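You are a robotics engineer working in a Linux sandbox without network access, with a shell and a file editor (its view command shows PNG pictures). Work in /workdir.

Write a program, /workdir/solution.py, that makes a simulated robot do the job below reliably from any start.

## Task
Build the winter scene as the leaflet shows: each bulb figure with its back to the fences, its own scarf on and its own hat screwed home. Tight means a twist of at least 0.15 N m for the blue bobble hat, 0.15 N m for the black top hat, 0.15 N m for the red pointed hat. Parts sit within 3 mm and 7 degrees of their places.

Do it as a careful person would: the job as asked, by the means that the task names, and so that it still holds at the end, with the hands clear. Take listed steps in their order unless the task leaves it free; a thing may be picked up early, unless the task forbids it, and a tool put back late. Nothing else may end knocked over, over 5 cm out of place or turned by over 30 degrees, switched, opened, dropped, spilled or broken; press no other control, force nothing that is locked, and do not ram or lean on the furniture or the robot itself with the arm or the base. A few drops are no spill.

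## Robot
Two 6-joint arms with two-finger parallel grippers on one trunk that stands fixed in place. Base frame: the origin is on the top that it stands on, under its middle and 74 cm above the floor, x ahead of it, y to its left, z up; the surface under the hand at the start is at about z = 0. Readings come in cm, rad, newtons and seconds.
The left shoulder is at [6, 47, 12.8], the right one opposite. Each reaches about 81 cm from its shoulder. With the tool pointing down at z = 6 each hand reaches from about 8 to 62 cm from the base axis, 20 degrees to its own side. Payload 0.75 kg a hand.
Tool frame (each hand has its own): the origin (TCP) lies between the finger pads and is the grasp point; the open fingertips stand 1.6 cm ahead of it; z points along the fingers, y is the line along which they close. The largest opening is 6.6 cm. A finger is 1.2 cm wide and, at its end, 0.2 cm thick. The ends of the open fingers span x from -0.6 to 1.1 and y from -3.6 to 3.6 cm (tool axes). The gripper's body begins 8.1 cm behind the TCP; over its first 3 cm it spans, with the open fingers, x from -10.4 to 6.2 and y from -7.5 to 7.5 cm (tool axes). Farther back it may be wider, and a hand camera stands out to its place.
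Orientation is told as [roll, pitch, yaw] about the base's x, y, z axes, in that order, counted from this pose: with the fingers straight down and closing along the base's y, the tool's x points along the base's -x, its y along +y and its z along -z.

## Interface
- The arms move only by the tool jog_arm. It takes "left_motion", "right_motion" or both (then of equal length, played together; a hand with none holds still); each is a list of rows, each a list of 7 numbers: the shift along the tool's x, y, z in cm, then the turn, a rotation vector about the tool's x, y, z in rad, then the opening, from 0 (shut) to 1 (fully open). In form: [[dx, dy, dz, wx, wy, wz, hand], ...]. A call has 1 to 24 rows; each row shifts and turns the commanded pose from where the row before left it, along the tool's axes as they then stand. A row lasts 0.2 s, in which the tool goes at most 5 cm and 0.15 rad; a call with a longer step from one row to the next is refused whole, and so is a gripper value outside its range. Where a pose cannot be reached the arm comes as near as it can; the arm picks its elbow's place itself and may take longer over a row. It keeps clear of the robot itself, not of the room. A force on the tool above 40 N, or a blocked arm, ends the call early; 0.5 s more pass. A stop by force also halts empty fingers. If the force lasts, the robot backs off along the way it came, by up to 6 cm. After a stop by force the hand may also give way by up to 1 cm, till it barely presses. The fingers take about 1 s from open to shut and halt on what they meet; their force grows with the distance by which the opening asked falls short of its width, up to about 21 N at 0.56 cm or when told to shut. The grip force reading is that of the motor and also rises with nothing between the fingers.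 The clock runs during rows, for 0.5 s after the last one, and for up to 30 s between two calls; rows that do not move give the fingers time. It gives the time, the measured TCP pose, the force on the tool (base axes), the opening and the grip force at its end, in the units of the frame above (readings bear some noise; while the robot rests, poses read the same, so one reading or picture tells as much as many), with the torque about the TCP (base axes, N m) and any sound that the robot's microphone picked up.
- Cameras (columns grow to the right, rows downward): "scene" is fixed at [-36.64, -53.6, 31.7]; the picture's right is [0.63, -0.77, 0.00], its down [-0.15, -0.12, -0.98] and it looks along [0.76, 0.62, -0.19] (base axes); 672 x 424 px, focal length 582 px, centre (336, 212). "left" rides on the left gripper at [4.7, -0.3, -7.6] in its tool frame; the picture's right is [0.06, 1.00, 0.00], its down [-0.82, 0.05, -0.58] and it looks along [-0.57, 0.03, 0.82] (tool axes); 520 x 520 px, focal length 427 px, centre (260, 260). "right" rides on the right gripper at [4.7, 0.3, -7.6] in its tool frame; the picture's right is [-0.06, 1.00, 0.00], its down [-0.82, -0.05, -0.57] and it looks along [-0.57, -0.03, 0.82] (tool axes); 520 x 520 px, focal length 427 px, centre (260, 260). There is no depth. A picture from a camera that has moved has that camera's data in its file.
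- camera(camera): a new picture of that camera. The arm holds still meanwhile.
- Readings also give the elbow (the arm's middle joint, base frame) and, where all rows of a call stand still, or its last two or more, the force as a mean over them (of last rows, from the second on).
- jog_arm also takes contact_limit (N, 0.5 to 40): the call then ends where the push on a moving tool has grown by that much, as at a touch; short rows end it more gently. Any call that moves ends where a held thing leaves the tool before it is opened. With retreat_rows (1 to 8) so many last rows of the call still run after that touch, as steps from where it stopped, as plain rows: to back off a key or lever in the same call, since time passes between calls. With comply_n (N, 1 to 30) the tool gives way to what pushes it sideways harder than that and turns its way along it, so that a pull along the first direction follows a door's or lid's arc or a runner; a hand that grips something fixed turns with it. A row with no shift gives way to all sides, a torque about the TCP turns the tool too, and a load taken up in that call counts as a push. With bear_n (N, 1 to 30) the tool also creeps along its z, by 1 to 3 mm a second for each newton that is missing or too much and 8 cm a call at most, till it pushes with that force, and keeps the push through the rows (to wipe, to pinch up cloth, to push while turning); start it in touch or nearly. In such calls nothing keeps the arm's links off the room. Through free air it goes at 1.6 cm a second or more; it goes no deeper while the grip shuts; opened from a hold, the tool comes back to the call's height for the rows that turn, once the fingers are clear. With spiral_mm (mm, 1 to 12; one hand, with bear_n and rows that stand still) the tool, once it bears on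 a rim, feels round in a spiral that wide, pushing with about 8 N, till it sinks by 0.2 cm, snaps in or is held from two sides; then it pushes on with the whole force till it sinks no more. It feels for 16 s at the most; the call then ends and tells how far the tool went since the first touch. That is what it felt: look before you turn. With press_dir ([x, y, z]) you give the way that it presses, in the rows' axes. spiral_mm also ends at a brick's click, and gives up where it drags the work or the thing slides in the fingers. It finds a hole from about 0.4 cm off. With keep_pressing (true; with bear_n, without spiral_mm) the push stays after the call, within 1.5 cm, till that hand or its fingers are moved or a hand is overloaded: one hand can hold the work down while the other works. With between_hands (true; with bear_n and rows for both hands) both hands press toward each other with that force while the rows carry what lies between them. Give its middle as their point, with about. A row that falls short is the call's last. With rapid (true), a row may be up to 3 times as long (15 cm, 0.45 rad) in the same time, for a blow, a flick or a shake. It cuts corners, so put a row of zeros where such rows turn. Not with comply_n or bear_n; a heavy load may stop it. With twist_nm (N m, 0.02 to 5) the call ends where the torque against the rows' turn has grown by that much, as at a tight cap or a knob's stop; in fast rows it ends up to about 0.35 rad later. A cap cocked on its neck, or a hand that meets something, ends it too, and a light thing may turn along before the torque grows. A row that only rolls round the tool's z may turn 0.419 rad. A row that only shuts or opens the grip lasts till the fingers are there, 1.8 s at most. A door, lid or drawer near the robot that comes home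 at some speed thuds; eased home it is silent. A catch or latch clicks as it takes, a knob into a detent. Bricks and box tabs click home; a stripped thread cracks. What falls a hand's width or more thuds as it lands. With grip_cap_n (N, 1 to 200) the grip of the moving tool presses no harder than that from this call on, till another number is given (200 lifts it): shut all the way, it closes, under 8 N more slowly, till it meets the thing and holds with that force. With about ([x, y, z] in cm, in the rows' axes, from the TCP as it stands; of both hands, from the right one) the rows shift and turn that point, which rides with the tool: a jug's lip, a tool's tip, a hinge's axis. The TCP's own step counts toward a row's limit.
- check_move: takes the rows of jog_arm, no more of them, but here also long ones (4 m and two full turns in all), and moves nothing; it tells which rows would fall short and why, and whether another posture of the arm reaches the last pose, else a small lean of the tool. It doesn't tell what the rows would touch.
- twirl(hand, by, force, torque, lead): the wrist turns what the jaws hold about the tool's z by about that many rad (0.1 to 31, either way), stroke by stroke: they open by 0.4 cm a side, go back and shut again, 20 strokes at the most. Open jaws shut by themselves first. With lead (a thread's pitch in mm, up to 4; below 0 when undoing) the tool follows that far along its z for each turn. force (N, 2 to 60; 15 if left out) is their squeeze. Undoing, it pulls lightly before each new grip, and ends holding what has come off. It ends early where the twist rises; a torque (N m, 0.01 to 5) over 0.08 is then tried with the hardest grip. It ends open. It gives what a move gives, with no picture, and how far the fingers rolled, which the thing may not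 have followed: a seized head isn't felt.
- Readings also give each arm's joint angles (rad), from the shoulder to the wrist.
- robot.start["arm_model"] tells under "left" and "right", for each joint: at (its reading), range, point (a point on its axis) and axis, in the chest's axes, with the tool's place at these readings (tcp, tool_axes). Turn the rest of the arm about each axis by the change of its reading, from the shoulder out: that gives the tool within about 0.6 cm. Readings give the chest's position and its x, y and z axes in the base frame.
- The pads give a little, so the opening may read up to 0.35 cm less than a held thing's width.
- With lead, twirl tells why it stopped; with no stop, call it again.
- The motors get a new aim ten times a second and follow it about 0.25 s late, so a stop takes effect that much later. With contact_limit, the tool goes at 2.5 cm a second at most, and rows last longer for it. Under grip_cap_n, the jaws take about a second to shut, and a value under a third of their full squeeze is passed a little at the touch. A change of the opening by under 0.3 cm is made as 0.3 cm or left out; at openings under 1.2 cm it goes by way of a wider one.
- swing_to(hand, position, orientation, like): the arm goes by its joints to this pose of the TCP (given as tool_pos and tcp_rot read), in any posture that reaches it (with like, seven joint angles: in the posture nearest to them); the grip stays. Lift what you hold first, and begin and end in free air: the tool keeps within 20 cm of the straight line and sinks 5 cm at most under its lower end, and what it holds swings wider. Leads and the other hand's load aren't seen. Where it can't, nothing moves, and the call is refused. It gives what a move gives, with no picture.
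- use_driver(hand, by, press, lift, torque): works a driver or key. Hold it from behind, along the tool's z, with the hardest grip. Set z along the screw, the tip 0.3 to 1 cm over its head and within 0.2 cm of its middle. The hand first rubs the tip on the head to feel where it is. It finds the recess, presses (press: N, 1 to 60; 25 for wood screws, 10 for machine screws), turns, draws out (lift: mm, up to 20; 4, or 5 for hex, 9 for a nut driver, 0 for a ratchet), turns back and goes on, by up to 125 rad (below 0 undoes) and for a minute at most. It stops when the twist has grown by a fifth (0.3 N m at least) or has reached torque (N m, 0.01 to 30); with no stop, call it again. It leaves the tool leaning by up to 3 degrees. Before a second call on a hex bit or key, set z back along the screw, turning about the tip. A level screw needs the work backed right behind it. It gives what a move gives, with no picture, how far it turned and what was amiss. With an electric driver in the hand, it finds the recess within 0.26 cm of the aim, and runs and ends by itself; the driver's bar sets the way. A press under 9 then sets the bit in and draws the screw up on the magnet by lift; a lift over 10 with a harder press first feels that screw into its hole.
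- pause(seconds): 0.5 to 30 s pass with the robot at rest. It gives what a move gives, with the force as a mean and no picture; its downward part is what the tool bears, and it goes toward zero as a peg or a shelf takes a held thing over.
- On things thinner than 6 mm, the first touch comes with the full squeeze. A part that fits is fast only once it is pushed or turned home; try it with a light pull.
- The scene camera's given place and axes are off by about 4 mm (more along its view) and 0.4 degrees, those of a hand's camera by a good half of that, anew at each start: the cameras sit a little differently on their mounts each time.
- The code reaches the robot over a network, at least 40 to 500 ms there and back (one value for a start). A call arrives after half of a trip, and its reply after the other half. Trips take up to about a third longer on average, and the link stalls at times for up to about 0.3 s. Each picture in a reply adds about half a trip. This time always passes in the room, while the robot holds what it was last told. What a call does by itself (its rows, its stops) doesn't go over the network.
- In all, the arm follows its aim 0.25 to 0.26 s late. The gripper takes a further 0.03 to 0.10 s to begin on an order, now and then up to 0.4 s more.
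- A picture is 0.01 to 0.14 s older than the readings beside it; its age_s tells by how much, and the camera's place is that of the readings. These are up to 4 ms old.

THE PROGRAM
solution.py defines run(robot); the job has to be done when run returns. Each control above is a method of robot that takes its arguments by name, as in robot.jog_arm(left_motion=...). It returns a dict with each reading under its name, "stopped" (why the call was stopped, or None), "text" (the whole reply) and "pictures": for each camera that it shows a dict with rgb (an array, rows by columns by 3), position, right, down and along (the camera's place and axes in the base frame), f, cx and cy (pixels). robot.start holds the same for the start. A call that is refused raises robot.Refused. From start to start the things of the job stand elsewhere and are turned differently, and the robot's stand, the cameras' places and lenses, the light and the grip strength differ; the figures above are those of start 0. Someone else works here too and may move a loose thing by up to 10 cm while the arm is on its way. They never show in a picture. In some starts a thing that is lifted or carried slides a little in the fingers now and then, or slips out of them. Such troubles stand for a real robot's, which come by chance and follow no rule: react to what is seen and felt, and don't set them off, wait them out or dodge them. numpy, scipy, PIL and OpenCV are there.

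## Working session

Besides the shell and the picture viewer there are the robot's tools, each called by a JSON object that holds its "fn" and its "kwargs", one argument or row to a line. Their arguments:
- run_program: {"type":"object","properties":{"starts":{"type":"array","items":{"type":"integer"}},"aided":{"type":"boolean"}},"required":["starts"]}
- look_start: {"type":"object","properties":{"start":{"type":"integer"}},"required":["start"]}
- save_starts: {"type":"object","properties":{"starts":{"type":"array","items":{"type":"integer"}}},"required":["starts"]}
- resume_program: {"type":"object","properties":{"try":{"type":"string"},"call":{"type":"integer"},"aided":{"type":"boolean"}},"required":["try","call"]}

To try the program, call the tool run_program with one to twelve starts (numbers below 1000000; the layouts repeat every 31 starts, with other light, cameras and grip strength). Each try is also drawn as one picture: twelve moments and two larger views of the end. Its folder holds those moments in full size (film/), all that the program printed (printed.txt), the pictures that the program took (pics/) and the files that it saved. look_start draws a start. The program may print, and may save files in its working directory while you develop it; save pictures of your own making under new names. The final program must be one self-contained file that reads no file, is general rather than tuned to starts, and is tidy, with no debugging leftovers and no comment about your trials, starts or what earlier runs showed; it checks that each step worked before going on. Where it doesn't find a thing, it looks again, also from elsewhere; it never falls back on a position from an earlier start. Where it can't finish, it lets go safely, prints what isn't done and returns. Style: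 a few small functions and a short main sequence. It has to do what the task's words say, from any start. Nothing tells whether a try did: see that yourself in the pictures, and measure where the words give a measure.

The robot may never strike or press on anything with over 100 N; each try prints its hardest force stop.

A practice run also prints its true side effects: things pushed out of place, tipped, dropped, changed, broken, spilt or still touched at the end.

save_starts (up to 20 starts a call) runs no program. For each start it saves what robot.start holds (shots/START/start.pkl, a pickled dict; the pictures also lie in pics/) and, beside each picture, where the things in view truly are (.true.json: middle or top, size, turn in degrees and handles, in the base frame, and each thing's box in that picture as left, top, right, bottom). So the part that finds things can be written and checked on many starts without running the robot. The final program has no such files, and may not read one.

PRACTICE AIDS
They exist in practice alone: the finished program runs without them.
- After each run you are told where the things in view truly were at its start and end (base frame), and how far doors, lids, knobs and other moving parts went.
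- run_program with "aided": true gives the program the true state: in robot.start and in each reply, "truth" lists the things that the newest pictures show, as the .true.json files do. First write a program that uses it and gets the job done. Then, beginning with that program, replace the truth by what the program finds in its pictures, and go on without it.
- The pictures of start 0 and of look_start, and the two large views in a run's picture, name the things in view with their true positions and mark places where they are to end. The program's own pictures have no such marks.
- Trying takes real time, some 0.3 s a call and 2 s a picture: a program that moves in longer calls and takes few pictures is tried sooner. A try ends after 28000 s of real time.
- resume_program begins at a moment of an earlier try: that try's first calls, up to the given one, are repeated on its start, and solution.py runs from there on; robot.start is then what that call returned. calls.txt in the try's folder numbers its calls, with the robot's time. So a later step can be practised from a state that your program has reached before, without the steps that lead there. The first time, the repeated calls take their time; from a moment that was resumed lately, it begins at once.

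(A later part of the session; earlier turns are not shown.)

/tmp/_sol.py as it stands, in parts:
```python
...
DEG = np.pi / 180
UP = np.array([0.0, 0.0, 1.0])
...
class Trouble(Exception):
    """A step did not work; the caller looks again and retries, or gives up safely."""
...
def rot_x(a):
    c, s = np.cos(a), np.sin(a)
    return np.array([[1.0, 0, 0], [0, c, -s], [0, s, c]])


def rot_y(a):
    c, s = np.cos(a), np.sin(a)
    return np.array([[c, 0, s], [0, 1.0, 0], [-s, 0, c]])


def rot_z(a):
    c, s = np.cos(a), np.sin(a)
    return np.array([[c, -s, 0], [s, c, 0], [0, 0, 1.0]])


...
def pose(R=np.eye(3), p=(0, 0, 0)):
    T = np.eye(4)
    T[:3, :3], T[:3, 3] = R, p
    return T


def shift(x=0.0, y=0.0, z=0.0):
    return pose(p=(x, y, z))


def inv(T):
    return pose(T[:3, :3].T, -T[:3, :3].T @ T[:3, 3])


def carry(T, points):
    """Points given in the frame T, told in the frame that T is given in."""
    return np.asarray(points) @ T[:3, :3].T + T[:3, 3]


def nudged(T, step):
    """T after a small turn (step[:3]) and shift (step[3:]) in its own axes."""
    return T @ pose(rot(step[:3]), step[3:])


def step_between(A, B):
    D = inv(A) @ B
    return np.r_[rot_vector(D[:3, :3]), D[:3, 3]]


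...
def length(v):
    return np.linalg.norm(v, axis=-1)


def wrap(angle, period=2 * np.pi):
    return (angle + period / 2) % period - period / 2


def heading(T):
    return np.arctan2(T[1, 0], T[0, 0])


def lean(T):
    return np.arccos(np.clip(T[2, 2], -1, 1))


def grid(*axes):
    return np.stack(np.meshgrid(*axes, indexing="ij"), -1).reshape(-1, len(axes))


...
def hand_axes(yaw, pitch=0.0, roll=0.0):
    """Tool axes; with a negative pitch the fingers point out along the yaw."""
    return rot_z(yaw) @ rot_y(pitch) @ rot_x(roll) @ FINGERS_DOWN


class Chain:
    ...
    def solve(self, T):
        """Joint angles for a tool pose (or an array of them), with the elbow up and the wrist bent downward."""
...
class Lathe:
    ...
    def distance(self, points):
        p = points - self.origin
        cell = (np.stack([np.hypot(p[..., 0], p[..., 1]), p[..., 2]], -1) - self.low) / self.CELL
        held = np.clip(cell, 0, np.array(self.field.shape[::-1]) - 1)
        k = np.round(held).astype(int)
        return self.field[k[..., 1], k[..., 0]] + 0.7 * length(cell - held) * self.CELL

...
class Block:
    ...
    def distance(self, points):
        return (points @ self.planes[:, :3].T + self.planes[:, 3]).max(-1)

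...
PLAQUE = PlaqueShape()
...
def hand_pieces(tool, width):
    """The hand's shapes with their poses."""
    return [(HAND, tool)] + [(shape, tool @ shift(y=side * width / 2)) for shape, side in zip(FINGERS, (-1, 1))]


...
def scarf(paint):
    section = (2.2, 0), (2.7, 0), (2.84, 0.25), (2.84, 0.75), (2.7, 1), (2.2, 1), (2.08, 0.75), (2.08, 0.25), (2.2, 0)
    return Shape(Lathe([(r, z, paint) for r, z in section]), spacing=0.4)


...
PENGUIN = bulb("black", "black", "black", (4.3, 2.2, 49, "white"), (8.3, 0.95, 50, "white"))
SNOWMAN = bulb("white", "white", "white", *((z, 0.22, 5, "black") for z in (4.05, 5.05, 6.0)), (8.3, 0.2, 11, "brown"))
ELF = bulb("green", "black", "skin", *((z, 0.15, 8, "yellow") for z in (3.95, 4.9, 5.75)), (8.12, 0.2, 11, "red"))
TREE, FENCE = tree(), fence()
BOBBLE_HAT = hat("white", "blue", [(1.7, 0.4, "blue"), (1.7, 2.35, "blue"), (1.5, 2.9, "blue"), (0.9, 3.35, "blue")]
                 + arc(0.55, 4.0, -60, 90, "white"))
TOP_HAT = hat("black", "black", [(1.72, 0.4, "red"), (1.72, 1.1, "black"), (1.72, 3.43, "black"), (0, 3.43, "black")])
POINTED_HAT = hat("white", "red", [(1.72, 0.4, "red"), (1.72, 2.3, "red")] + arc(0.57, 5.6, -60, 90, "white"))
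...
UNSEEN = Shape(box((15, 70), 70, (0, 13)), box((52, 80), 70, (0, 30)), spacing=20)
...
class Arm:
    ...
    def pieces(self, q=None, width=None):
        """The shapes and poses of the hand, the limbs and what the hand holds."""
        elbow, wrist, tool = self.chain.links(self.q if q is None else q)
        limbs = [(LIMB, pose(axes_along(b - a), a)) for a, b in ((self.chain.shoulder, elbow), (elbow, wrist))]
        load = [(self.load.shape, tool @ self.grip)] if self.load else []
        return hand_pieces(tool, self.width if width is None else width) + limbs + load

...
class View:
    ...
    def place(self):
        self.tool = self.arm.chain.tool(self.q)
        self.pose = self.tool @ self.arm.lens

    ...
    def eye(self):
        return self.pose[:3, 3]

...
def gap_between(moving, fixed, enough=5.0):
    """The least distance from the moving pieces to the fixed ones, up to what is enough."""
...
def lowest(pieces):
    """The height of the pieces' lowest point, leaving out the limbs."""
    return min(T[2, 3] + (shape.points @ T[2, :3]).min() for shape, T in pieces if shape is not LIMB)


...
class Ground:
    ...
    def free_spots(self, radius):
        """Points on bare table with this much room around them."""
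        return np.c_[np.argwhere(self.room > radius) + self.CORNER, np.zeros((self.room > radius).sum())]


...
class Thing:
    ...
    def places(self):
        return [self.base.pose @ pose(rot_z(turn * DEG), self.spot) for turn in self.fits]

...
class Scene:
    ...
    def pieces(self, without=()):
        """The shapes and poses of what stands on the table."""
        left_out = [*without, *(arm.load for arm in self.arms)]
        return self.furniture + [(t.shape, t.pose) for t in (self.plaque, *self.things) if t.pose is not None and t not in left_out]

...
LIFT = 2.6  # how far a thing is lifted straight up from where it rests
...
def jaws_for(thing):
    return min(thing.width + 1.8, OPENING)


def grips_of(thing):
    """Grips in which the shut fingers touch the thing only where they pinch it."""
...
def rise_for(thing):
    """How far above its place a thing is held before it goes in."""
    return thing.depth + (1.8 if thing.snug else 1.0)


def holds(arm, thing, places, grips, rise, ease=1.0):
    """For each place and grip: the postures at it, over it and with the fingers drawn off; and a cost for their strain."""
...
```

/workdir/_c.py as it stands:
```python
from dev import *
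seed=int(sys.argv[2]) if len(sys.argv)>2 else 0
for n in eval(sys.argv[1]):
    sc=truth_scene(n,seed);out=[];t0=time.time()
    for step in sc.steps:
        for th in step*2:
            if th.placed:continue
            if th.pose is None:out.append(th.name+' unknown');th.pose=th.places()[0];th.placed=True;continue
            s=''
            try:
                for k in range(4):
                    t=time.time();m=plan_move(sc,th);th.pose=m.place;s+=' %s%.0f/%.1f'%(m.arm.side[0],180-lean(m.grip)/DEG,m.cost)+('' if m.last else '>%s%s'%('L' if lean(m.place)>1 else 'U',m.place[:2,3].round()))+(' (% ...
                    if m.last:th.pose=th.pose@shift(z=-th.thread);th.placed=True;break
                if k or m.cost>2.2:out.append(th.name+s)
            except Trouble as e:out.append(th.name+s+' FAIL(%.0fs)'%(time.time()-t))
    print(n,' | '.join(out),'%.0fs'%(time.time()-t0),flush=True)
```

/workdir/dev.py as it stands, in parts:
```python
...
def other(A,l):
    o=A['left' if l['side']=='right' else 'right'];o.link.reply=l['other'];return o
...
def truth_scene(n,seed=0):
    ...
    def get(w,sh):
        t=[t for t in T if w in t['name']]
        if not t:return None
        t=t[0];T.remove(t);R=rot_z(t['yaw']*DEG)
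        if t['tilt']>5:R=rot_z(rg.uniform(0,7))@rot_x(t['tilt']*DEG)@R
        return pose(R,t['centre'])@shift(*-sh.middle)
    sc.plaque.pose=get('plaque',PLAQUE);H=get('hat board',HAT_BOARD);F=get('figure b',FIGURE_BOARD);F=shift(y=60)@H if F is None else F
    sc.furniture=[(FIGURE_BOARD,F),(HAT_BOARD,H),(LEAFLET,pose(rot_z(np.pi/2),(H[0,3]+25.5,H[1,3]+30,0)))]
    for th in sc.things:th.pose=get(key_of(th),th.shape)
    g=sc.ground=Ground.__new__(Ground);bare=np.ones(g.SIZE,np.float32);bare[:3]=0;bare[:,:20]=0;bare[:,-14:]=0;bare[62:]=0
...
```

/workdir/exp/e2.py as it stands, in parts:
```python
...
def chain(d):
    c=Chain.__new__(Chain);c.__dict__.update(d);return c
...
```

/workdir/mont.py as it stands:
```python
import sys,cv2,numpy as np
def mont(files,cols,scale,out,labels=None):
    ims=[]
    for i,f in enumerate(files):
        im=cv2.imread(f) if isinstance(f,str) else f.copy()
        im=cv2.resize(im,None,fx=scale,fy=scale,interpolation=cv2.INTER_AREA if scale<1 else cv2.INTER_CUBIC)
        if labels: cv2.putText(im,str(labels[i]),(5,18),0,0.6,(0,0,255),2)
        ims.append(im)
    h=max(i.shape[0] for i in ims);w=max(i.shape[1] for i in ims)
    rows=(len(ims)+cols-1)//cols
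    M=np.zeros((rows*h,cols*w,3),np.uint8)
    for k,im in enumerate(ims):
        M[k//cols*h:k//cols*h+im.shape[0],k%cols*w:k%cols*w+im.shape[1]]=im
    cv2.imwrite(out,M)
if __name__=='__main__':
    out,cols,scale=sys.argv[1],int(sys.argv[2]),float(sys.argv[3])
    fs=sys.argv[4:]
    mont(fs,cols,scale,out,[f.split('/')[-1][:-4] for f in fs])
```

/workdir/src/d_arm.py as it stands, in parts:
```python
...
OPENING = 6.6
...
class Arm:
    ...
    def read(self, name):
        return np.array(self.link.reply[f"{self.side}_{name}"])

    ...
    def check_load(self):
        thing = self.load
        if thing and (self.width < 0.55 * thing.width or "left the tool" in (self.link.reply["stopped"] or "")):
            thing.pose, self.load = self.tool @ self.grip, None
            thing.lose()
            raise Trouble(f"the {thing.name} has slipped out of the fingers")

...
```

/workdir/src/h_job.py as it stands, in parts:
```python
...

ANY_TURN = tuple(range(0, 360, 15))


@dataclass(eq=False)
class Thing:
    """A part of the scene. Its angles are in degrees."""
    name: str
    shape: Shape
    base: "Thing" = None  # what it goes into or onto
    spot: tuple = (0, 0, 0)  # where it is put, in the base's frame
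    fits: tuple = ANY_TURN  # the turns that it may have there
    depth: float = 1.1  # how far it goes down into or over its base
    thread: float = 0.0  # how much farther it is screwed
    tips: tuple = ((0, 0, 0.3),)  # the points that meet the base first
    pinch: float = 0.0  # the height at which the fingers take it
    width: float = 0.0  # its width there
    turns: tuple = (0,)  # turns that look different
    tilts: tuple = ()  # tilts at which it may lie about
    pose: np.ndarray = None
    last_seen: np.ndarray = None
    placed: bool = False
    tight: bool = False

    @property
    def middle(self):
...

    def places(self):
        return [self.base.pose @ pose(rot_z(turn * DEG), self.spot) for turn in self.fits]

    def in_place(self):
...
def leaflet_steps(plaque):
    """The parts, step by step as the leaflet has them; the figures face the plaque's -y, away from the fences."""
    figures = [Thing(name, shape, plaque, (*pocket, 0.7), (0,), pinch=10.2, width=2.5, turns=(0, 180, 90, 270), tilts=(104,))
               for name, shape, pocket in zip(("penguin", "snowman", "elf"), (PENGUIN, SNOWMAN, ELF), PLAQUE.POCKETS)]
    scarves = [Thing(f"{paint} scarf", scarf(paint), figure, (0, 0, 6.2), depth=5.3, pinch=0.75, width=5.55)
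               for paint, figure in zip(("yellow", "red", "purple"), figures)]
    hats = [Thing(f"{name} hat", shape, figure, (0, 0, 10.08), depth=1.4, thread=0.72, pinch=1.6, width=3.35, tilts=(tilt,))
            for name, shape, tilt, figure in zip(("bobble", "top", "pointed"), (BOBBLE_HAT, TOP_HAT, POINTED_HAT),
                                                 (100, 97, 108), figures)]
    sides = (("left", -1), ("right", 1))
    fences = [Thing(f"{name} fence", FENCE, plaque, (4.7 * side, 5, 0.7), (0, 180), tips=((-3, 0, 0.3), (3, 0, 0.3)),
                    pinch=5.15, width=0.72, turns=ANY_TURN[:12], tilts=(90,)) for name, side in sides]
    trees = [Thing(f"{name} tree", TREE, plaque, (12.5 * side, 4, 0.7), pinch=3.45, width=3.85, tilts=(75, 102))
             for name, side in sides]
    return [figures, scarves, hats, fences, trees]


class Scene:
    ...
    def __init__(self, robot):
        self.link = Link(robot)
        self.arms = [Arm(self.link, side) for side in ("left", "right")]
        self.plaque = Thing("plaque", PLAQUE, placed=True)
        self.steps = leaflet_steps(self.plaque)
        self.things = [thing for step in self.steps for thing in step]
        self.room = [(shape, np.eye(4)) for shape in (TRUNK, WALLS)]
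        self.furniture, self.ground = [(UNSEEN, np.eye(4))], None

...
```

```bash
cd /workdir && cat > exp/p2.py <<'E'
from dev import *
def upto(n,name,seed=0):
    sc=truth_scene(n,seed)
    for th in sc.things:
        if th.name==name:return sc,th
        th.pose=th.places()[0]@shift(z=-th.thread);th.placed=True
def why(sc,th):
    G=grips_of(th);obs=sc.room+sc.pieces([th]);print(th.name,th.middle,'lean %.0f'%(lean(th.pose)/DEG),'place',th.places()[0][:3,3],'%.0f'%(heading(sc.plaque.pose)/DEG),len(G))
    for arm in sc.arms:
        for tag,places,rise in(('take',[th.pose],LIFT),('put',th.places()[:2 if len(th.fits)<3 else 1],rise_for(th))):
            Q,C=holds(arm,th,places,G,rise);ok=np.argwhere(C<np.inf);res=[]
            for p,g in ok:
                at,_,off=Q[p,g];tips=body=9
                for q in(at,(at+off)/2,off):
                    hand,*fingers,upper,fore=arm.pieces(q,jaws_for(th))[:5]
                    tips=min(tips,gap_between(fingers,obs,min(1.2,lowest(fingers))));body=min(body,gap_between([hand,upper,fore],obs,min(3.,lowest([hand]))))
                res.append((round(min(tips-.15,body-.65),2),round(180-lean(G[g])/DEG),round(tips,2),round(body,2)))
            res.sort(reverse=True);print('  ',arm.side,tag,len(ok),sum(r[0]>0 for r in res),[tuple(map(float,r[1:])) for r in res[:6]])
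if __name__=='__main__':
    for n,name in eval(sys.argv[1]):print(n,end=' ');why(*upto(n,name))
E
cp exp/p2.py _c.py; python3 _c.py "[(1,'right fence'),(2,'left fence'),(16,'left fence'),(18,'left fence'),(30,'left fence'),(1,'right tree'),(5,'left tree'),(16,'right tree'),(28,'left tree'),(6,'pointed hat'),(18,'pointed hat'),(20,'pointed hat'),(19,'yellow scarf'),(27,'yellow scarf'),(14,'penguin'),(22,'snowman'),(30,'right tree'),(24,'left tree')]"
```

```text
1 right fence [29.1 28.1  4. ] lean 0 place [18.73 -1.81  0.7 ] 169 38
   left take 35 23 [(50.0, 1.2, 3.0), (50.0, 1.2, 1.8), (40.0, 1.2, 3.0), (40.0, 1.2, 2.15), (40.0, 1.2, 2.02), (30.0, 1.2, 3.0)]
   left put 16 0 [(10.0, 1.2, 0.52), (10.0, 1.2, 0.52), (10.0, 1.2, 0.52), (10.0, 1.2, 0.52), (40.0, 1.2, -0.36), (40.0, 1.2, -0.36)]
   right take 0 0 []
   right put 36 0 [(10.0, 1.2, 0.52), (10.0, 1.2, 0.52), (10.0, 1.2, 0.52), (10.0, 1.2, 0.52), (40.0, 1.2, -0.36), (40.0, 1.2, -0.36)]
2 left fence [28.2 34.2  4. ] lean 0 place [18.    1.61  0.7 ] 13 38
   left take 37 23 [(70.0, 1.2, 2.77), (60.0, 1.2, 3.0), (60.0, 1.2, 1.82), (50.0, 1.2, 3.0), (50.0, 1.2, 3.0), (40.0, 1.2, 3.0)]
   left put 36 0 [(10.0, 1.2, 0.52), (10.0, 1.2, 0.52), (10.0, 1.2, 0.52), (10.0, 1.2, 0.52), (20.0, 1.2, -0.2), (20.0, 1.2, -0.2)]
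   right take 0 0 []
   right put 16 0 [(10.0, 1.2, 0.52), (10.0, 1.2, 0.52), (10.0, 1.2, 0.52), (10.0, 1.2, 0.52), (20.0, 1.2, -0.2), (20.0, 1.2, -0.2)]
16 left fence [28.5 34.9  4. ] lean 0 place [36.26 -5.23  0.7 ] -147 38
   left take 37 23 [(70.0, 1.2, 2.77), (60.0, 1.2, 3.0), (60.0, 1.2, 1.82), (50.0, 1.2, 3.0), (50.0, 1.2, 3.0), (40.0, 1.2, 3.0)]
   left put 0 0 []
   right take 0 0 []
   right put 44 4 [(0.0, 1.2, 1.11), (0.0, 1.2, 1.11), (0.0, 1.2, 1.11), (0.0, 1.2, 1.11), (10.0, 1.2, 0.52), (10.0, 1.2, 0.52)]
18 left fence [23.  43.5  4. ] lean 0 place [21.71  2.95  0.7 ] 85 38
   left take 31 11 [(40.0, 1.2, 3.0), (40.0, 1.2, 3.0), (30.0, 1.2, 3.0), (30.0, 1.2, 3.0), (30.0, 1.2, 2.24), (20.0, 1.2, 3.0)]
   left put 44 4 [(0.0, 1.2, 1.11), (0.0, 1.2, 1.11), (0.0, 1.2, 1.11), (0.0, 1.2, 1.11), (10.0, 1.2, 0.52), (10.0, 1.2, 0.52)]
   right take 0 0 []
   right put 34 6 [(0.0, 1.2, 1.11), (0.0, 1.2, 1.11), (0.0, 1.2, 1.11), (0.0, 1.2, 1.11), (70.0, 1.2, 0.87), (70.0, 1.2, 0.87)]
30 left fence [23.5 43.6  4. ] lean 0 place [26.85 15.35  0.7 ] -15 38
   left take 33 13 [(40.0, 1.2, 3.0), (40.0, 1.2, 3.0), (30.0, 1.2, 3.0), (30.0, 1.2, 3.0), (30.0, 1.2, 2.02), (20.0, 1.2, 3.0)]
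   left put 40 4 [(0.0, 1.2, 1.11), (0.0, 1.2, 1.11), (0.0, 1.2, 1.11), (0.0, 1.2, 1.11), (10.0, 1.2, 0.52), (10.0, 1.2, 0.52)]
   right take 0 0 []
   right put 0 0 []
1 right tree [36.  26.   5.7] lean 0 place [11.27  0.66  0.7 ] 169 456
   left take 359 233 [(60.0, 1.2, 2.79), (50.0, 1.2, 3.0), (50.0, 1.2, 3.0), (50.0, 1.2, 2.81), (50.0, 1.2, 2.62), (50.0, 1.2, 2.62)]
   left put 91 0 [(40.0, -0.2, 0.09), (40.0, -0.28, -0.05), (50.0, -0.2, -0.11), (50.0, -0.2, -0.2), (60.0, -0.14, -0.3), (30.0, -0.75, -0.47)]
   right take 0 0 []
   right put 84 3 [(40.0, 0.38, 1.41), (40.0, 0.29, 1.36), (30.0, 0.28, 1.0), (30.0, 0.12, 1.15), (50.0, -0.01, 0.72), (40.0, -0.16, 1.42)]
5 left tree [35.  40.5  5.7] lean 0 place [43.94  0.68  0.7 ] -172 456
   left take 381 249 [(50.0, 1.2, 3.0), (50.0, 1.2, 3.0), (50.0, 1.2, 2.95), (50.0, 1.2, 2.62), (50.0, 1.2, 2.62), (50.0, 1.2, 2.62)]
   left put 164 0 [(10.0, 0.64, 0.48), (10.0, 0.12, 0.4), (10.0, -0.12, 0.24), (40.0, -0.28, 0.01), (40.0, -0.2, -0.07), (10.0, 0.03, -0.13)]
   right take 0 0 []
   right put 143 7 [(40.0, 0.38, 1.19), (10.0, 0.36, 1.59), (30.0, 0.3, 2.63), (40.0, 0.29, 1.17), (30.0, 0.28, 0.86), (40.0, 0.22, 1.33)]
16 right tree [36.9 26.   5.7] lean 0 place [ 21.3  -13.76   0.7 ] -147 456
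   left take 364 238 [(50.0, 1.2, 2.28), (50.0, 1.2, 1.9), (50.0, 1.2, 1.87), (50.0, 1.2, 1.77), (50.0, 1.2, 1.77), (50.0, 1.2, 1.77)]
   left put 58 0 [(20.0, -0.14, -0.32), (20.0, -0.61, -0.34), (50.0, -1.0, -0.6), (20.0, -0.61, -0.63), (20.0, -0.88, -0.68), (30.0, -1.43, -0.82)]
   right take 0 0 []
   right put 244 43 [(60.0, 1.2, 2.69), (50.0, 1.2, 3.0), (30.0, 1.2, 3.0), (30.0, 1.2, 3.0), (20.0, 1.2, 3.0), (20.0, 1.2, 2.66)]
28 left tree [38.9 40.2  5.7] lean 0 place [41.87 -1.9   0.7 ] -171 456
   left take 374 244 [(50.0, 1.2, 2.62), (50.0, 1.2, 2.62), (50.0, 1.2, 2.62), (50.0, 1.2, 2.62), (50.0, 1.2, 2.62), (50.0, 1.2, 2.45)]
   left put 140 0 [(10.0, 0.64, 0.48), (10.0, 0.12, 0.4), (10.0, -0.12, 0.24), (50.0, -0.4, 0.33), (10.0, 0.02, -0.13), (20.0, -0.32, -0.2)]
   right take 0 0 []
   right put 186 20 [(0.0, 0.82, 1.26), (0.0, 0.95, 1.08), (40.0, 0.51, 1.44), (30.0, 0.41, 1.74), (40.0, 0.38, 1.19), (10.0, 0.36, 1.59)]
6 pointed hat [ 50.  -29.3   2. ] lean 119 place [43.32 -2.48 10.78] 18 456
   left take 0 0 []
   left put 116 77 [(90.0, 1.2, 2.14), (90.0, 1.2, 1.84), (80.0, 1.2, 3.0), (80.0, 1.2, 2.54), (80.0, 1.2, 1.89), (80.0, 1.2, 1.89)]
   right take 52 0 [(90.0, -0.31, 0.68), (90.0, -0.35, 0.53), (90.0, 0.19, 0.14), (90.0, -0.57, -0.47), (80.0, -0.34, -0.73), (90.0, 0.03, -1.28)]
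   right put 164 105 [(90.0, 1.2, 3.0), (80.0, 1.2, 3.0), (80.0, 1.2, 3.0), (70.0, 1.2, 3.0), (70.0, 1.2, 3.0), (70.0, 1.2, 2.1)]
18 pointed hat [ 46.9 -13.6   1.4] lean 109 place [30.67 15.92 10.78] 85 456
   left take 20 0 [(80.0, -0.4, 0.56), (80.0, -0.65, 0.56), (90.0, -0.9, -1.12), (50.0, -1.52, -1.88), (90.0, -1.8, -2.85), (90.0, -2.14, -2.85)]
   left put 297 255 [(70.0, 1.2, 2.3), (70.0, 1.2, 2.28), (70.0, 1.2, 2.24), (60.0, 1.2, 3.0), (60.0, 1.2, 3.0), (60.0, 1.2, 3.0)]
   right take 37 0 [(90.0, -0.39, 2.32), (80.0, -0.4, 1.7), (90.0, -0.62, 0.45), (90.0, -0.63, -0.07), (70.0, -0.66, 0.62), (70.0, -0.5, -0.36)]
   right put 40 10 [(40.0, 1.2, 2.29), (40.0, 1.2, 2.2), (40.0, 1.2, 1.64), (40.0, 0.75, 3.0), (50.0, 0.68, 1.9), (50.0, 0.68, 1.73)]
20 pointed hat [ 47.3 -10.1   2.2] lean 109 place [35.09 12.79 10.78] 27 456
   left take 17 0 [(90.0, -0.38, 1.69), (80.0, -0.4, 0.83), (90.0, -0.39, 0.07), (90.0, -0.79, -1.14), (80.0, -1.32, -1.87), (80.0, -0.4, -1.93)]
   left put 299 255 [(90.0, 1.2, 3.0), (80.0, 1.2, 3.0), (80.0, 1.2, 2.94), (80.0, 1.2, 2.91), (80.0, 1.2, 2.58), (80.0, 1.2, 2.43)]
   right take 15 0 [(90.0, -0.2, 0.5), (90.0, -0.38, 0.97), (90.0, -0.38, 0.32), (80.0, -0.4, 0.61), (80.0, -0.38, -1.24), (90.0, -1.34, -1.54)]
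   right put 58 45 [(90.0, 1.2, 3.0), (90.0, 1.2, 3.0), (80.0, 1.2, 3.0), (80.0, 1.2, 3.0), (80.0, 1.2, 3.0), (80.0, 1.2, 3.0)]
19 yellow scarf [ 31.  -25.3   2. ] lean 0 place [23.8  21.51  6.9 ] -95 456
   left take 0 0 []
   left put 270 208 [(60.0, 0.93, 3.0), (60.0, 0.93, 2.91), (60.0, 0.93, 2.84), (60.0, 0.93, 2.67), (50.0, 0.87, 3.0), (50.0, 0.87, 3.0)]
   right take 347 125 [(40.0, 0.71, 3.0), (40.0, 0.71, 3.0), (40.0, 0.71, 3.0), (30.0, 0.65, 3.0), (30.0, 0.65, 3.0), (30.0, 0.65, 3.0)]
   right put 24 0 [(60.0, -1.17, -0.8), (60.0, -0.25, -0.93), (60.0, -1.43, -0.64), (50.0, -0.08, -0.96), (60.0, -0.16, -0.97), (70.0, -1.49, -0.92)]
27 yellow scarf [ 31.7 -31.    2. ] lean 0 place [34.49 16.3   6.9 ] -88 456
   left take 0 0 []
   left put 306 231 [(60.0, 0.93, 3.0), (60.0, 0.93, 2.67), (50.0, 0.87, 3.0), (50.0, 0.87, 3.0), (50.0, 0.87, 3.0), (50.0, 0.87, 3.0)]
   right take 358 123 [(40.0, 0.71, 3.0), (40.0, 0.71, 3.0), (40.0, 0.71, 3.0), (30.0, 0.65, 3.0), (30.0, 0.65, 3.0), (30.0, 0.65, 3.0)]
   right put 36 0 [(40.0, 0.08, 0.72), (40.0, 0.32, 0.54), (40.0, -0.75, 0.92), (40.0, -0.84, 0.74), (40.0, 0.59, -0.36), (50.0, -0.92, 0.48)]
14 penguin [56.8 47.9  2.6] lean 104 place [34.45 20.16  0.7 ] -179 456
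   left take 233 0 [(90.0, 0.11, 1.83), (90.0, -0.2, 1.18), (90.0, 0.27, 0.24), (90.0, -0.37, 2.9), (80.0, -0.44, 1.47), (80.0, 0.02, -0.12)]
   left put 333 263 [(90.0, 1.2, 2.8), (80.0, 1.2, 3.0), (80.0, 1.2, 3.0), (80.0, 1.2, 1.94), (70.0, 1.2, 3.0), (70.0, 1.2, 3.0)]
   right take 0 0 []
   right put 26 22 [(90.0, 1.2, 2.79), (90.0, 1.2, 2.79), (90.0, 1.2, 2.79), (90.0, 1.2, 2.78), (80.0, 1.2, 3.0), (80.0, 1.2, 3.0)]
22 snowman [46.8 15.6  2.6] lean 104 place [24.95  4.63  0.7 ] -36 456
   left take 122 0 [(80.0, -0.17, 1.15), (90.0, -0.2, 1.77), (90.0, -0.37, 2.07), (90.0, 0.07, 0.08), (80.0, -0.44, 0.94), (70.0, -0.13, 0.05)]
   left put 221 210 [(90.0, 1.2, 2.8), (90.0, 1.2, 2.8), (90.0, 1.2, 2.8), (80.0, 1.2, 3.0), (80.0, 1.2, 3.0), (80.0, 1.2, 3.0)]
   right take 0 0 []
   right put 143 133 [(90.0, 1.2, 2.8), (90.0, 1.2, 2.8), (90.0, 1.2, 2.8), (90.0, 1.2, 2.79), (90.0, 1.2, 2.71), (90.0, 1.2, 2.01)]
30 right tree [21.3 21.4  1.7] lean 101 place [43.21  9.93  0.7 ] -15 456
   left take 231 4 [(90.0, 0.22, 1.47), (90.0, 0.21, 1.42), (80.0, 0.18, 3.0), (90.0, 0.16, 2.36), (70.0, 0.14, 3.0), (80.0, 0.13, 3.0)]
   left put 277 6 [(20.0, 0.36, 1.38), (10.0, 0.36, 0.91), (30.0, 0.34, 2.69), (0.0, 0.82, 0.73), (20.0, 0.2, 1.33), (0.0, 0.2, 0.87)]
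   right take 0 0 []
   right put 68 0 [(30.0, -0.01, -0.84), (30.0, -0.23, -0.85), (40.0, -1.29, -0.92), (40.0, -1.18, -1.02), (30.0, -1.24, -1.04), (30.0, -0.02, -1.05)]
24 left tree [39.9 44.5  2.6] lean 101 place [41.36  3.39  0.7 ] -168 456
   left take 207 0 [(50.0, 0.08, 0.54), (80.0, 0.02, 3.0), (60.0, -0.01, 3.0), (90.0, -0.02, 3.0), (70.0, -0.03, 3.0), (70.0, -0.06, 3.0)]
   left put 215 9 [(0.0, 0.82, 1.26), (0.0, 0.95, 1.08), (40.0, 0.38, 1.19), (10.0, 0.32, 0.88), (40.0, 0.29, 1.17), (30.0, 0.28, 0.86)]
   right take 0 0 []
   right put 124 10 [(40.0, 0.38, 1.19), (10.0, 0.36, 1.59), (50.0, 0.3, 2.22), (30.0, 0.3, 2.63), (40.0, 0.29, 1.17), (30.0, 0.28, 0.86)]
```

```bash
cd /workdir && cp src/j_plan.py old/j_plan2.py && python3 - <<'E'
s=open('src/h_job.py').read()
s=s.replace('''ANY_TURN = tuple(range(0, 360, 15))
''','''ANY_TURN = tuple(range(0, 360, 15))
PAD = 0.8  # how far ahead of the TCP the fingers pinch
''')
s=s.replace('''    pinch: float = 0.0  # the height at which the fingers take it
    width: float = 0.0  # its width there
''','''    pinches: tuple = ()  # where the fingers may take it, best first: x, y, z and its width there
    stands: bool = True  # whether it can be stood on the table
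''')
s=s.replace('''    def places(self):
        return [self.base.pose @ pose(rot_z(turn * DEG), self.spot) for turn in self.fits]
''','''    def alike(self, T):
        """The poses that are as good as this one."""
        return [T @ pose(rot_z(turn * DEG)) for turn in self.fits]

    def places(self):
        return self.alike(self.base.pose @ shift(*self.spot))

    def width_in(self, grip):
        pad = carry(inv(grip), PAD * UP)
        return min(self.pinches, key=lambda pinch: length(pinch[:3] - pad))[3]

    def jaws_for(self, grip):
        return min(self.width_in(grip) + 1.8, OPENING)
''')
a=s.index('    figures = [Thing(name');b=s.index('    return [figures, scarves')
s=s[:a]+'''    figures = [Thing(name, shape, plaque, (*pocket, 0.7), (0,), pinches=((0, 0, 10.2, 2.5),), turns=(0, 180, 90, 270), tilts=(104,))
               for name, shape, pocket in zip(("penguin", "snowman", "elf"), (PENGUIN, SNOWMAN, ELF), PLAQUE.POCKETS)]
    scarves = [Thing(f"{paint} scarf", scarf(paint), figure, (0, 0, 6.2), depth=5.3, pinches=((0, 0, 0.75, 5.55), (0, 0, 1.05, 5.55)))
               for paint, figure in zip(("yellow", "red", "purple"), figures)]
    hats = [Thing(f"{name} hat", shape, figure, (0, 0, 10.08), depth=1.4, thread=0.72, pinches=((0, 0, 1.6, 3.35),), tilts=(tilt,))
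            for name, shape, tilt, figure in zip(("bobble", "top", "pointed"), (BOBBLE_HAT, TOP_HAT, POINTED_HAT),
                                                 (100, 97, 108), figures)]
    sides = (("left", -1), ("right", 1))
    rails = ((0, 0, 5.15, 0.72), *((x, 0, 4.95, 0.72) for x in (-1.4, 1.4, -3.1, 3.1)))
    fences = [Thing(f"{name} fence", FENCE, plaque, (4.7 * side, 5, 0.7), (0, 180), tips=((-3, 0, 0.3), (3, 0, 0.3)),
                    pinches=rails, stands=False, turns=ANY_TURN[:12], tilts=(90,)) for name, side in sides]
    trees = [Thing(f"{name} tree", TREE, plaque, (12.5 * side, 4, 0.7), pinches=((0, 0, 7.7, 2.25), (0, 0, 3.45, 3.85)),
                   stands=False, tilts=(75, 102)) for name, side in sides]
'''+s[b:]
s=s.replace('''Thing("plaque", PLAQUE, placed=True)''','''Thing("plaque", PLAQUE, fits=(0,), pinches=((0, -5.62, 1.85, 2.7),), placed=True)''')
open('src/h_job.py','w').write(s)
s=open('src/d_arm.py').read()
s=s.replace("0.55 * thing.width or","0.55 * thing.width_in(self.grip) or")
open('src/d_arm.py','w').write(s)
E
cat > src/j_plan.py <<'E'


# ---------------------------------------------------------------- planning

LIFT = 2.6  # how far a thing is lifted straight up from where it rests
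MEETINGS = np.array([pose(R, (x, 0, 29)) for x in (27, 35) for R in Rotation.random(900, random_state=0).as_matrix()])


@dataclass
class Move:
    """One hand takes a thing and brings it somewhere."""
    arm: Arm
    grip: np.ndarray  # the thing's pose in the tool's frame
    start: np.ndarray
    end: np.ndarray
    last: bool = False


def grip_at(pinch, azimuth=0.0, pitch=0.0):
    """A thing's pose in the tool's frame when it is pinched at this point, across its axis."""
    return inv(pose(hand_axes(azimuth, pitch), pinch[:3]) @ shift(z=-PAD))


def grips_of(thing):
    """The grips in which the shut fingers touch the thing only where they pinch it, and a cost for each."""
    grips, costs = [], []
    for (rank, pinch), pitch in itertools.product(enumerate(thing.pinches), np.arange(-90, 91, 10) * DEG):
        fingers = hand_pieces(inv(grip_at(pinch, 0, pitch)), pinch[3] + 0.4)
        if gap_between(fingers, [(thing.shape, np.eye(4))], 1) > 0:
            for turn in ANY_TURN if thing.shape.marks else (0,):
                grips.append(grip_at(pinch, turn * DEG, pitch))
                costs.append(abs(pitch) + 0.3 * rank)
    return np.array(grips), np.array(costs)


def rise_for(thing):
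    """How far above its place a thing is held before it goes in."""
    return thing.depth + (1.8 if thing.snug else 1.0)


class Holds:
    """The ways for an arm to hold a thing, in each of some grips, at any of some poses.

    For each it has three postures: at the pose, risen above it, and with the fingers drawn off.
    """

    def __init__(self, arm, thing, poses, grips, rise, obstacles, ease=1.0):
        self.arm, self.thing, self.poses, self.grips, self.obstacles, self.ease = arm, thing, poses, grips, obstacles, ease
        T = np.array(poses)[:, None] @ np.linalg.inv(grips)
        spans = [carry(grip, thing.shape.points) for grip in grips]
        back = np.array([shift(z=span[np.abs(span[:, 0]) < 2, 2].min(initial=0) - 2.4) for span in spans])
        leaning = arm.chain.solve(np.array([T @ back @ pose(rot_y(lean)) for lean in (0, 0.2, -0.2)]))
        first_easy = np.minimum(arm.chain.slack(leaning), 0.1).argmax(0)
        off = np.take_along_axis(leaning, first_easy[None, ..., None], 0)[0]
        self.postures = np.stack([arm.chain.solve(T), arm.chain.solve(shift(z=rise) @ T), off], -2)
        slack = arm.chain.slack(self.postures).min(-1)
        strains = 0.6 * np.arccos(np.clip(-T[..., 2, 2], -1, 1)) ** 2 + 4 * np.maximum(0.4 - slack, 0) ** 2
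        easy = (slack > 0.025 + 0.035 * ease) & (np.ptp(self.postures, axis=-2).max(-1) < 0.9)
        self.strains, self.known = np.where(easy, strains, np.inf), {}

    def crowding(self, p, g, also=()):
        """A cost for how near the open hand comes to other things; infinite if it would touch."""
        at, _, off = self.postures[p, g]
        cost, obstacles = 0, [*self.obstacles, *also]
        for q in (at, (at + off) / 2, off):
            hand, *fingers, upper, fore = self.arm.pieces(q, self.thing.jaws_for(self.grips[g]))[:5]
            tips = gap_between(fingers, obstacles, min(1.2, lowest(fingers) + 0.1))
            body = gap_between([hand, upper, fore], obstacles, min(3.0, lowest([hand])))
            if tips < 0.25 * self.ease - 0.1 or body < 0.5 * self.ease + 0.15:
                return np.inf
            cost = max(cost, (1.2 - tips) ** 2 + 0.2 * (3 - body) ** 2)
        return cost

    def best(self, g=0):
        """For a grip: the least cost, and the index of the pose that has it."""
        if g not in self.known:
            self.known[g] = (np.inf, 0)
            for p in np.argsort(self.strains[:, g]):
                if not self.strains[p, g] < self.known[g][0] - 0.05:
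                    break
                self.known[g] = min(self.known[g], (self.strains[p, g] + self.crowding(p, g), p))
        return self.known[g]

    def pose_for(self, g):
        return self.poses[self.best(g)[1]]


class Planner:
    """Finds ways to bring a thing to its place, where needed by way of the table or from hand to hand."""

    def __init__(self, scene, thing):
        self.scene, self.thing, self.obstacles = scene, thing, scene.room + scene.pieces([thing])
        self.grips, self.costs = grips_of(thing)
        level = pose(rot_z(np.arctan2(thing.pose[2, 1], thing.pose[2, 0])))
        if lean(thing.pose) > 5 * DEG and thing.shape is not FENCE:
            self.start = thing.pose @ level if lean(thing.pose) > 45 * DEG or not thing.shape.marks else thing.pose
        else:
            self.start = thing.pose
        self.takes, self.puts = self.holds(thing.alike(self.start), LIFT), self.holds(thing.places(), rise_for(thing))

    def holds(self, poses, rise):
        return [Holds(arm, self.thing, poses, self.grips, rise, self.obstacles) for arm in self.scene.arms]

    def move(self, takes, puts, limit):
        """The cheapest move of one hand that costs less than the limit, or None."""
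        best = None
        for take, put in zip(takes, puts):
            least = self.costs + take.strains.min(0) + put.strains.min(0)
            for g in np.argsort(least):
                if not least[g] < limit - 0.1:
                    break
                cost = self.costs[g] + take.best(g)[0]
                if cost < limit and cost + put.best(g)[0] < limit:
                    limit = cost + put.best(g)[0]
                    best = Move(take.arm, self.grips[g], take.pose_for(g), put.pose_for(g), puts is self.puts)
        return best

    def direct(self, limit):
        face_unknown = self.thing.shape.marks and lean(self.start) > 45 * DEG
        move = None if face_unknown else self.move(self.takes, self.puts, limit)
        return move and [move]

    def spots(self, count=6):
        """Free points on the table, well apart, that one arm or both reach with ease."""
        radius = length(self.thing.shape.half[:2]) + 1
        free = self.scene.ground.free_spots(radius)
        free = free[np.min([shape.distance(carry(inv(T), free + UP)) for shape, T in self.obstacles], 0) > radius]
        far = np.array([np.abs(length((free - arm.chain.shoulder)[:, :2]) - 42) for arm in self.scene.arms])
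        costs = np.array([far.min(0) + 0.15 * length(free - self.thing.middle), far.max(0)]) + np.maximum(18 - free[:, 0], 0)
        for k in range(2 * count if len(free) else 0):
            spot = free[costs[k % 2].argmin()]
            costs += 100 * (length(free - spot) < 6)
            yield spot

    def by_table(self, limit, relays=1, takes=None):
        """A move that stands the thing on the table, where it can be taken anew."""
        for spot in self.spots() if self.thing.stands else ():
            puts = self.holds([pose(rot_z(turn * DEG), spot) for turn in ANY_TURN], LIFT)
            move = self.move(takes or self.takes, puts, limit)
            again = move and self.holds(self.thing.alike(move.end), LIFT)
            if move and (self.move(again, self.puts, limit) if relays == 1 else self.by_table(limit, relays - 1, again)):
                return [move]
        return None

    def meeting(self, giver, first, second):
        """A pose in the air at which the thing can go from this arm's grip to the other's, as each of them has it."""
        thing, taker = self.thing, self.scene.other(giver)
        for grip in thing.alike(second)[::1 + len(thing.fits) // 10]:
            if gap_between(*(hand_pieces(inv(g), thing.jaws_for(g)) for g in (first, grip)), 0.9) < 0.9:
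                continue
            give, take = (Holds(arm, thing, MEETINGS, [g], 0, self.obstacles) for arm, g in ((giver, first), (taker, grip)))
            strains = (give.strains + take.strains)[:, 0]
            for p in np.argsort(strains)[:6]:
                if strains[p] + sum(a.crowding(p, 0, b.arm.pieces(b.postures[p, 0, 0], 2)[:5])
                                    for a, b in ((give, take), (take, give))) < 6:
                    return MEETINGS[p], MEETINGS[p] @ inv(grip) @ second
        return None

    def by_hand(self, limit):
        """Two moves, between which the thing goes from one hand to the other."""
        count, options = len(self.grips), []
        for take, put in () if self.thing.stands else zip(self.takes, self.puts[::-1]):
            takes, puts = ([holds.best(g)[0] for g in range(count)] for holds in (take, put))
            options += [(takes[g] + puts[h] + self.costs[h], take, put, g, h) for g in range(count) for h in range(count)]
        for cost, take, put, g, h in sorted((option for option in options if option[0] < limit), key=lambda option: option[0]):
            meeting = self.meeting(take.arm, self.grips[g], self.grips[h])
            if meeting:
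                return [Move(take.arm, self.grips[g], take.pose_for(g), meeting[0]),
                        Move(put.arm, self.grips[h], meeting[1], put.pose_for(h), True)]
        return None


def plan_moves(scene, thing):
    """The next moves on the thing's way to its place."""
    planner = Planner(scene, thing)
    moves = (planner.direct(3.7) or planner.by_table(3.7) or planner.direct(5) or planner.by_hand(7) or planner.direct(7)
             or planner.by_table(7) or planner.by_table(7, 2))
    if not moves:
        raise Trouble(f"there is no way to bring the {thing.name} to its place")
    return moves


def plaque_slack(scene, T):
    """With the plaque at this pose: how easily the hats and fences are reached from straight above."""
    spots = [carry(T, (*pocket, 13.3)) for pocket in PLAQUE.POCKETS] + [carry(T, (x, 5, z)) for x in (-4.7, 4.7) for z in (7, 10)]
    slacks = []
    for arm in scene.arms:
        tools = [pose(hand_axes(np.arctan2(*(spot - arm.chain.shoulder)[1::-1])), spot) for spot in spots]
        slacks.append(arm.chain.slack(arm.chain.solve(np.array(tools))))
    return np.max(slacks, 0).min()


def better_plaque_pose(scene, first):
    """A free pose near the plaque's first one at which the arms reach it well, or None if it lies well enough."""
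    def cost(T):
        step = step_between(scene.plaque.pose, T)
        return 0.004 * length(step[3:]) + 0.06 * length(step[:3]) - min(plaque_slack(scene, T), 0.12)

    if plaque_slack(scene, scene.plaque.pose) > 0.085:
        return None
    others = scene.room + scene.pieces([scene.plaque, *(thing for thing in scene.things if thing.placed)])
    steps = [(x, y, turn) for x, y, turn in grid(np.arange(-4, 4.1, 0.5), np.arange(-4, 4.1, 0.5), (-18, -9, 0, 9, 18))
             if np.hypot(x, y) < 4.05]
    for T in sorted((first @ pose(rot_z(turn * DEG), (x, y, 0)) for x, y, turn in steps), key=cost):
        if cost(T) > cost(scene.plaque.pose) - 0.01:
            break
        way = step_between(scene.plaque.pose, T)
        gaps = [gap_between([(PLAQUE, nudged(scene.plaque.pose, share * way))], others, 1) for share in (0, 0.5, 1)]
        if min(gaps[1:]) >= min(gaps[0], 0.9):
            return T
    return None
E
python3 - <<'E'
s=open('/workdir/dev.py').read()
s=s.replace("""        if t['tilt']>5:R=rot_z(rg.uniform(0,7))@rot_x(t['tilt']*DEG)@R
""","""        if t['tilt']>5:
            def bad(R):
                P=[(sh,pose(R,t['centre'])@shift(*-sh.middle))];return abs(gap_between(P,[p for p in sc.pieces() if p[0] is not UNSEEN],lowest(P)))
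            R=min((rot_z(rg.uniform(0,7))@rot_x(t['tilt']*DEG)@R for _ in range(12)),key=bad)
""")
open('/workdir/dev.py','w').write(s)
E
cat > exp/p1.py <<'E'
from dev import *
seed=int(sys.argv[2]) if len(sys.argv)>2 else 0
for n in eval(sys.argv[1]):
    sc=truth_scene(n,seed);out=[];t0=time.time()
    s0=plaque_slack(sc,sc.plaque.pose);T=better_plaque_pose(sc,sc.plaque.pose)
    if T is not None:out.append('plaque %.2f>%.2f by %s %.0f'%(s0,plaque_slack(sc,T),(T-sc.plaque.pose)[:2,3].round(1),wrap(heading(T)-heading(sc.plaque.pose))/DEG));sc.plaque.pose=T
    elif s0<.085:out.append('PLAQUE STUCK %.2f'%s0)
    for step in sc.steps:
        for th in step*2:
            if th.placed:continue
            if th.pose is None:th.pose=th.places()[0];th.placed=True;continue
            s=''
            try:
                for k in range(4):
                    t=time.time();M=plan_moves(sc,th)
                    for m in M:
                        th.pose=m.end;p=carry(inv(m.grip),PAD*UP)
                        s+=' %s%.0f'%(m.arm.side[0],180-lean(m.grip)/DEG)+('@%.1f,%.1f'%(p[0],p[2]) if length(p-th.pinches[0][:3])>.1 else '')+('' if m.last else '>%s'%m.end[:3,3].round())
                    s+=' (%.0fs)'%(time.time()-t) if time.time()-t>3 else ''
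                    if m.last:th.pose=th.pose@shift(z=-th.thread);th.placed=True;break
                if k or len(M)>1 or lean(m.grip)<155*DEG or '@' in s:out.append(th.name+s)
            except Trouble as e:out.append(th.name+s+' FAIL(%.0fs)'%(time.time()-t))
    print(n,' | '.join(out),'%.0fs'%(time.time()-t0),flush=True)
E
cp exp/p1.py _c.py; (python3 _c.py "range(0,16)" > /tmp/a.txt 2>&1 &  python3 _c.py "range(16,31)" > /tmp/b.txt 2>&1; wait); cat /tmp/a.txt /tmp/b.txt
```

```text
0 plaque 0.03>0.12 by [3.7 1.5] 0 | yellow scarf r10@0.0,1.1 | red scarf r10@0.0,1.1 | purple scarf r20@0.0,1.1 | pointed hat r70 4s
1 plaque 0.01>0.10 by [3.8 1.3] 0 | yellow scarf r20@0.0,1.1 | red scarf r10@0.0,1.1 | purple scarf r10@0.0,1.1 | pointed hat r70 | right tree l30 4s
2 plaque -0.00>0.09 by [ 3.9 -1.2] 0 | yellow scarf r0@0.0,1.1 | red scarf r0@0.0,1.1 | purple scarf r0@0.0,1.1 | pointed hat r70 3s
3 plaque 0.00>0.11 by [3.7 1.6] 0 | yellow scarf r30 | red scarf r20@0.0,1.1 | purple scarf r30@0.0,1.1 | bobble hat r30 | pointed hat FAIL(0s) | pointed hat FAIL(0s) 3s
4 elf l90>[56. 46.  0.] l0 | yellow scarf r40 | red scarf r20@0.0,1.1 | purple scarf r0@0.0,1.1 | bobble hat r40 | pointed hat r70 3s
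5 yellow scarf r30@0.0,1.1 | red scarf r10@0.0,1.1 | purple scarf r0@0.0,1.1 | bobble hat r40 | pointed hat r70 3s
6 plaque -0.20>0.13 by [-1.7 -1.1] 0 | yellow scarf r0@0.0,1.1 | red scarf r0@0.0,1.1 | purple scarf r10@0.0,1.1 | pointed hat r70 3s
7 red scarf r20@0.0,1.1 | purple scarf r0@0.0,1.1 | bobble hat r40 | pointed hat r80 | right tree l30 3s
8 plaque 0.08>0.12 by [ 1.8 -0.4] 0 | red scarf r0@0.0,1.1 | purple scarf r20@0.0,1.1 | pointed hat r60 | left tree l30 4s
9 plaque 0.03>0.12 by [3.8 1.3] 0 | yellow scarf r0@0.0,1.1 | red scarf r10@0.0,1.1 | purple scarf r30 4s
10 yellow scarf r20@0.0,1.1 | red scarf r10@0.0,1.1 | purple scarf r10@0.0,1.1 | pointed hat FAIL(0s) | pointed hat FAIL(0s) 3s
11 yellow scarf r30@-0.0,1.1 | red scarf l10@0.0,1.1 | purple scarf r20@0.0,1.1 | bobble hat r30 | pointed hat l70 4s
12 yellow scarf r50@-0.0,1.1 | red scarf r30@0.0,1.1 | purple scarf r10@0.0,1.1 | bobble hat r50 | top hat r30 | pointed hat r60 | right tree l90@0.0,3.5>[35.  0. 29.] r0 5s
13 yellow scarf r0@0.0,1.1 | red scarf r10@0.0,1.1 | purple scarf r20@0.0,1.1 | pointed hat r60 4s
14 penguin l90>[18.  1.  0.] l10 | elf l70>[52. 46.  0.] l0 | yellow scarf r50@-0.0,1.1 | red scarf l10@0.0,1.1 | purple scarf l30@0.0,1.1 | bobble hat l30 | top hat r40 | pointed hat r70 | left fence l20@-3.1,5.0 5s
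15 yellow scarf r10@0.0,1.1 | red scarf r20@0.0,1.1 | purple scarf r30@0.0,1.1 | pointed hat r70 3s
16 yellow scarf r10@0.0,1.1 | red scarf r0@0.0,1.1 | purple scarf r0@0.0,1.1 | pointed hat r70 | left fence l60@-3.1,5.0>[35.  0. 29.] r0 | right fence r40@-3.1,4.9 | right tree l50@-0.0,3.5>[27.  0. 29.] r20 7s
17 yellow scarf r30@0.0,1.1 | red scarf r10@0.0,1.1 | purple scarf r10@0.0,1.1 | bobble hat r30 | pointed hat r70 3s
18 yellow scarf r0@0.0,1.1 | red scarf r10@0.0,1.1 | purple scarf r40@-0.0,1.0 | pointed hat FAIL(0s) | pointed hat FAIL(0s) | left fence l0@-3.1,5.0 4s
19 yellow scarf r0@0.0,1.1>[18. -8.  0.] l20@0.0,1.1 | red scarf l20@0.0,1.1 | purple scarf r0@0.0,1.1 | bobble hat r50 | pointed hat r70 5s
20 plaque 0.06>0.12 by [2.5 0.7] 0 | yellow scarf r10@0.0,1.1 | red scarf l20@0.0,1.1 | purple scarf l40 | pointed hat r90 4s
21 yellow scarf r30@0.0,1.1 | red scarf l10@0.0,1.1 | purple scarf l30@0.0,1.1 | bobble hat r30 | top hat r30 | pointed hat l70 | left fence l20@-3.1,5.0 3s
22 plaque 0.07>0.12 by [2.1 0.3] 0 | snowman FAIL(3s) | snowman FAIL(3s) | red scarf FAIL(110s) | purple scarf r0@0.0,1.1 | red scarf FAIL(111s) | top hat FAIL(64s) | pointed hat r80 | top hat FAIL(69s) 360s
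23 elf l80>[18.  0.  0.] r10 | yellow scarf r10@0.0,1.1 | red scarf r0@0.0,1.1 | purple scarf r0@0.0,1.1 | pointed hat r60 | right fence l10@-3.1,4.9 | right tree l40 4s
24 plaque 0.07>0.12 by [2.4 0.5] 0 | yellow scarf r30@0.0,1.1 | red scarf r20@0.0,1.1 | purple scarf r10@0.0,1.1 | bobble hat r30 | pointed hat FAIL(0s) | pointed hat FAIL(0s) | left tree l90@0.0,3.5>[35.  0. 29.] r20 5s
25 yellow scarf r30@0.0,1.1 | red scarf r30@0.0,1.1 | purple scarf r20@0.0,1.1 | bobble hat r30 | top hat r30 | pointed hat r90 2s
26 yellow scarf r10@0.0,1.1 | red scarf r20@0.0,1.1 | purple scarf r30@-0.0,1.1 | pointed hat FAIL(3s) | pointed hat FAIL(3s) | left fence l10@-1.4,4.9 | right fence l0@-1.4,5.0 9s
27 yellow scarf r40@-0.0,1.0 | red scarf r20@0.0,1.1 | purple scarf r0@0.0,1.1 | bobble hat r40 | pointed hat r90 | right tree l30 3s
28 plaque 0.05>0.12 by [2.8 1.5] 0 | yellow scarf r30@0.0,1.1 | red scarf r10@0.0,1.1 | purple scarf r0@0.0,1.1 | bobble hat r30 | pointed hat r60 | left fence l0@-3.1,5.0 4s
29 yellow scarf r20@0.0,1.1 | red scarf r20@0.0,1.1 | purple scarf r20@0.0,1.1 | pointed hat r60 3s
30 yellow scarf r10@0.0,1.1 | pointed hat r80 | left fence l10@-1.4,4.9 | right tree FAIL(2s) | right tree FAIL(2s) 5s
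```

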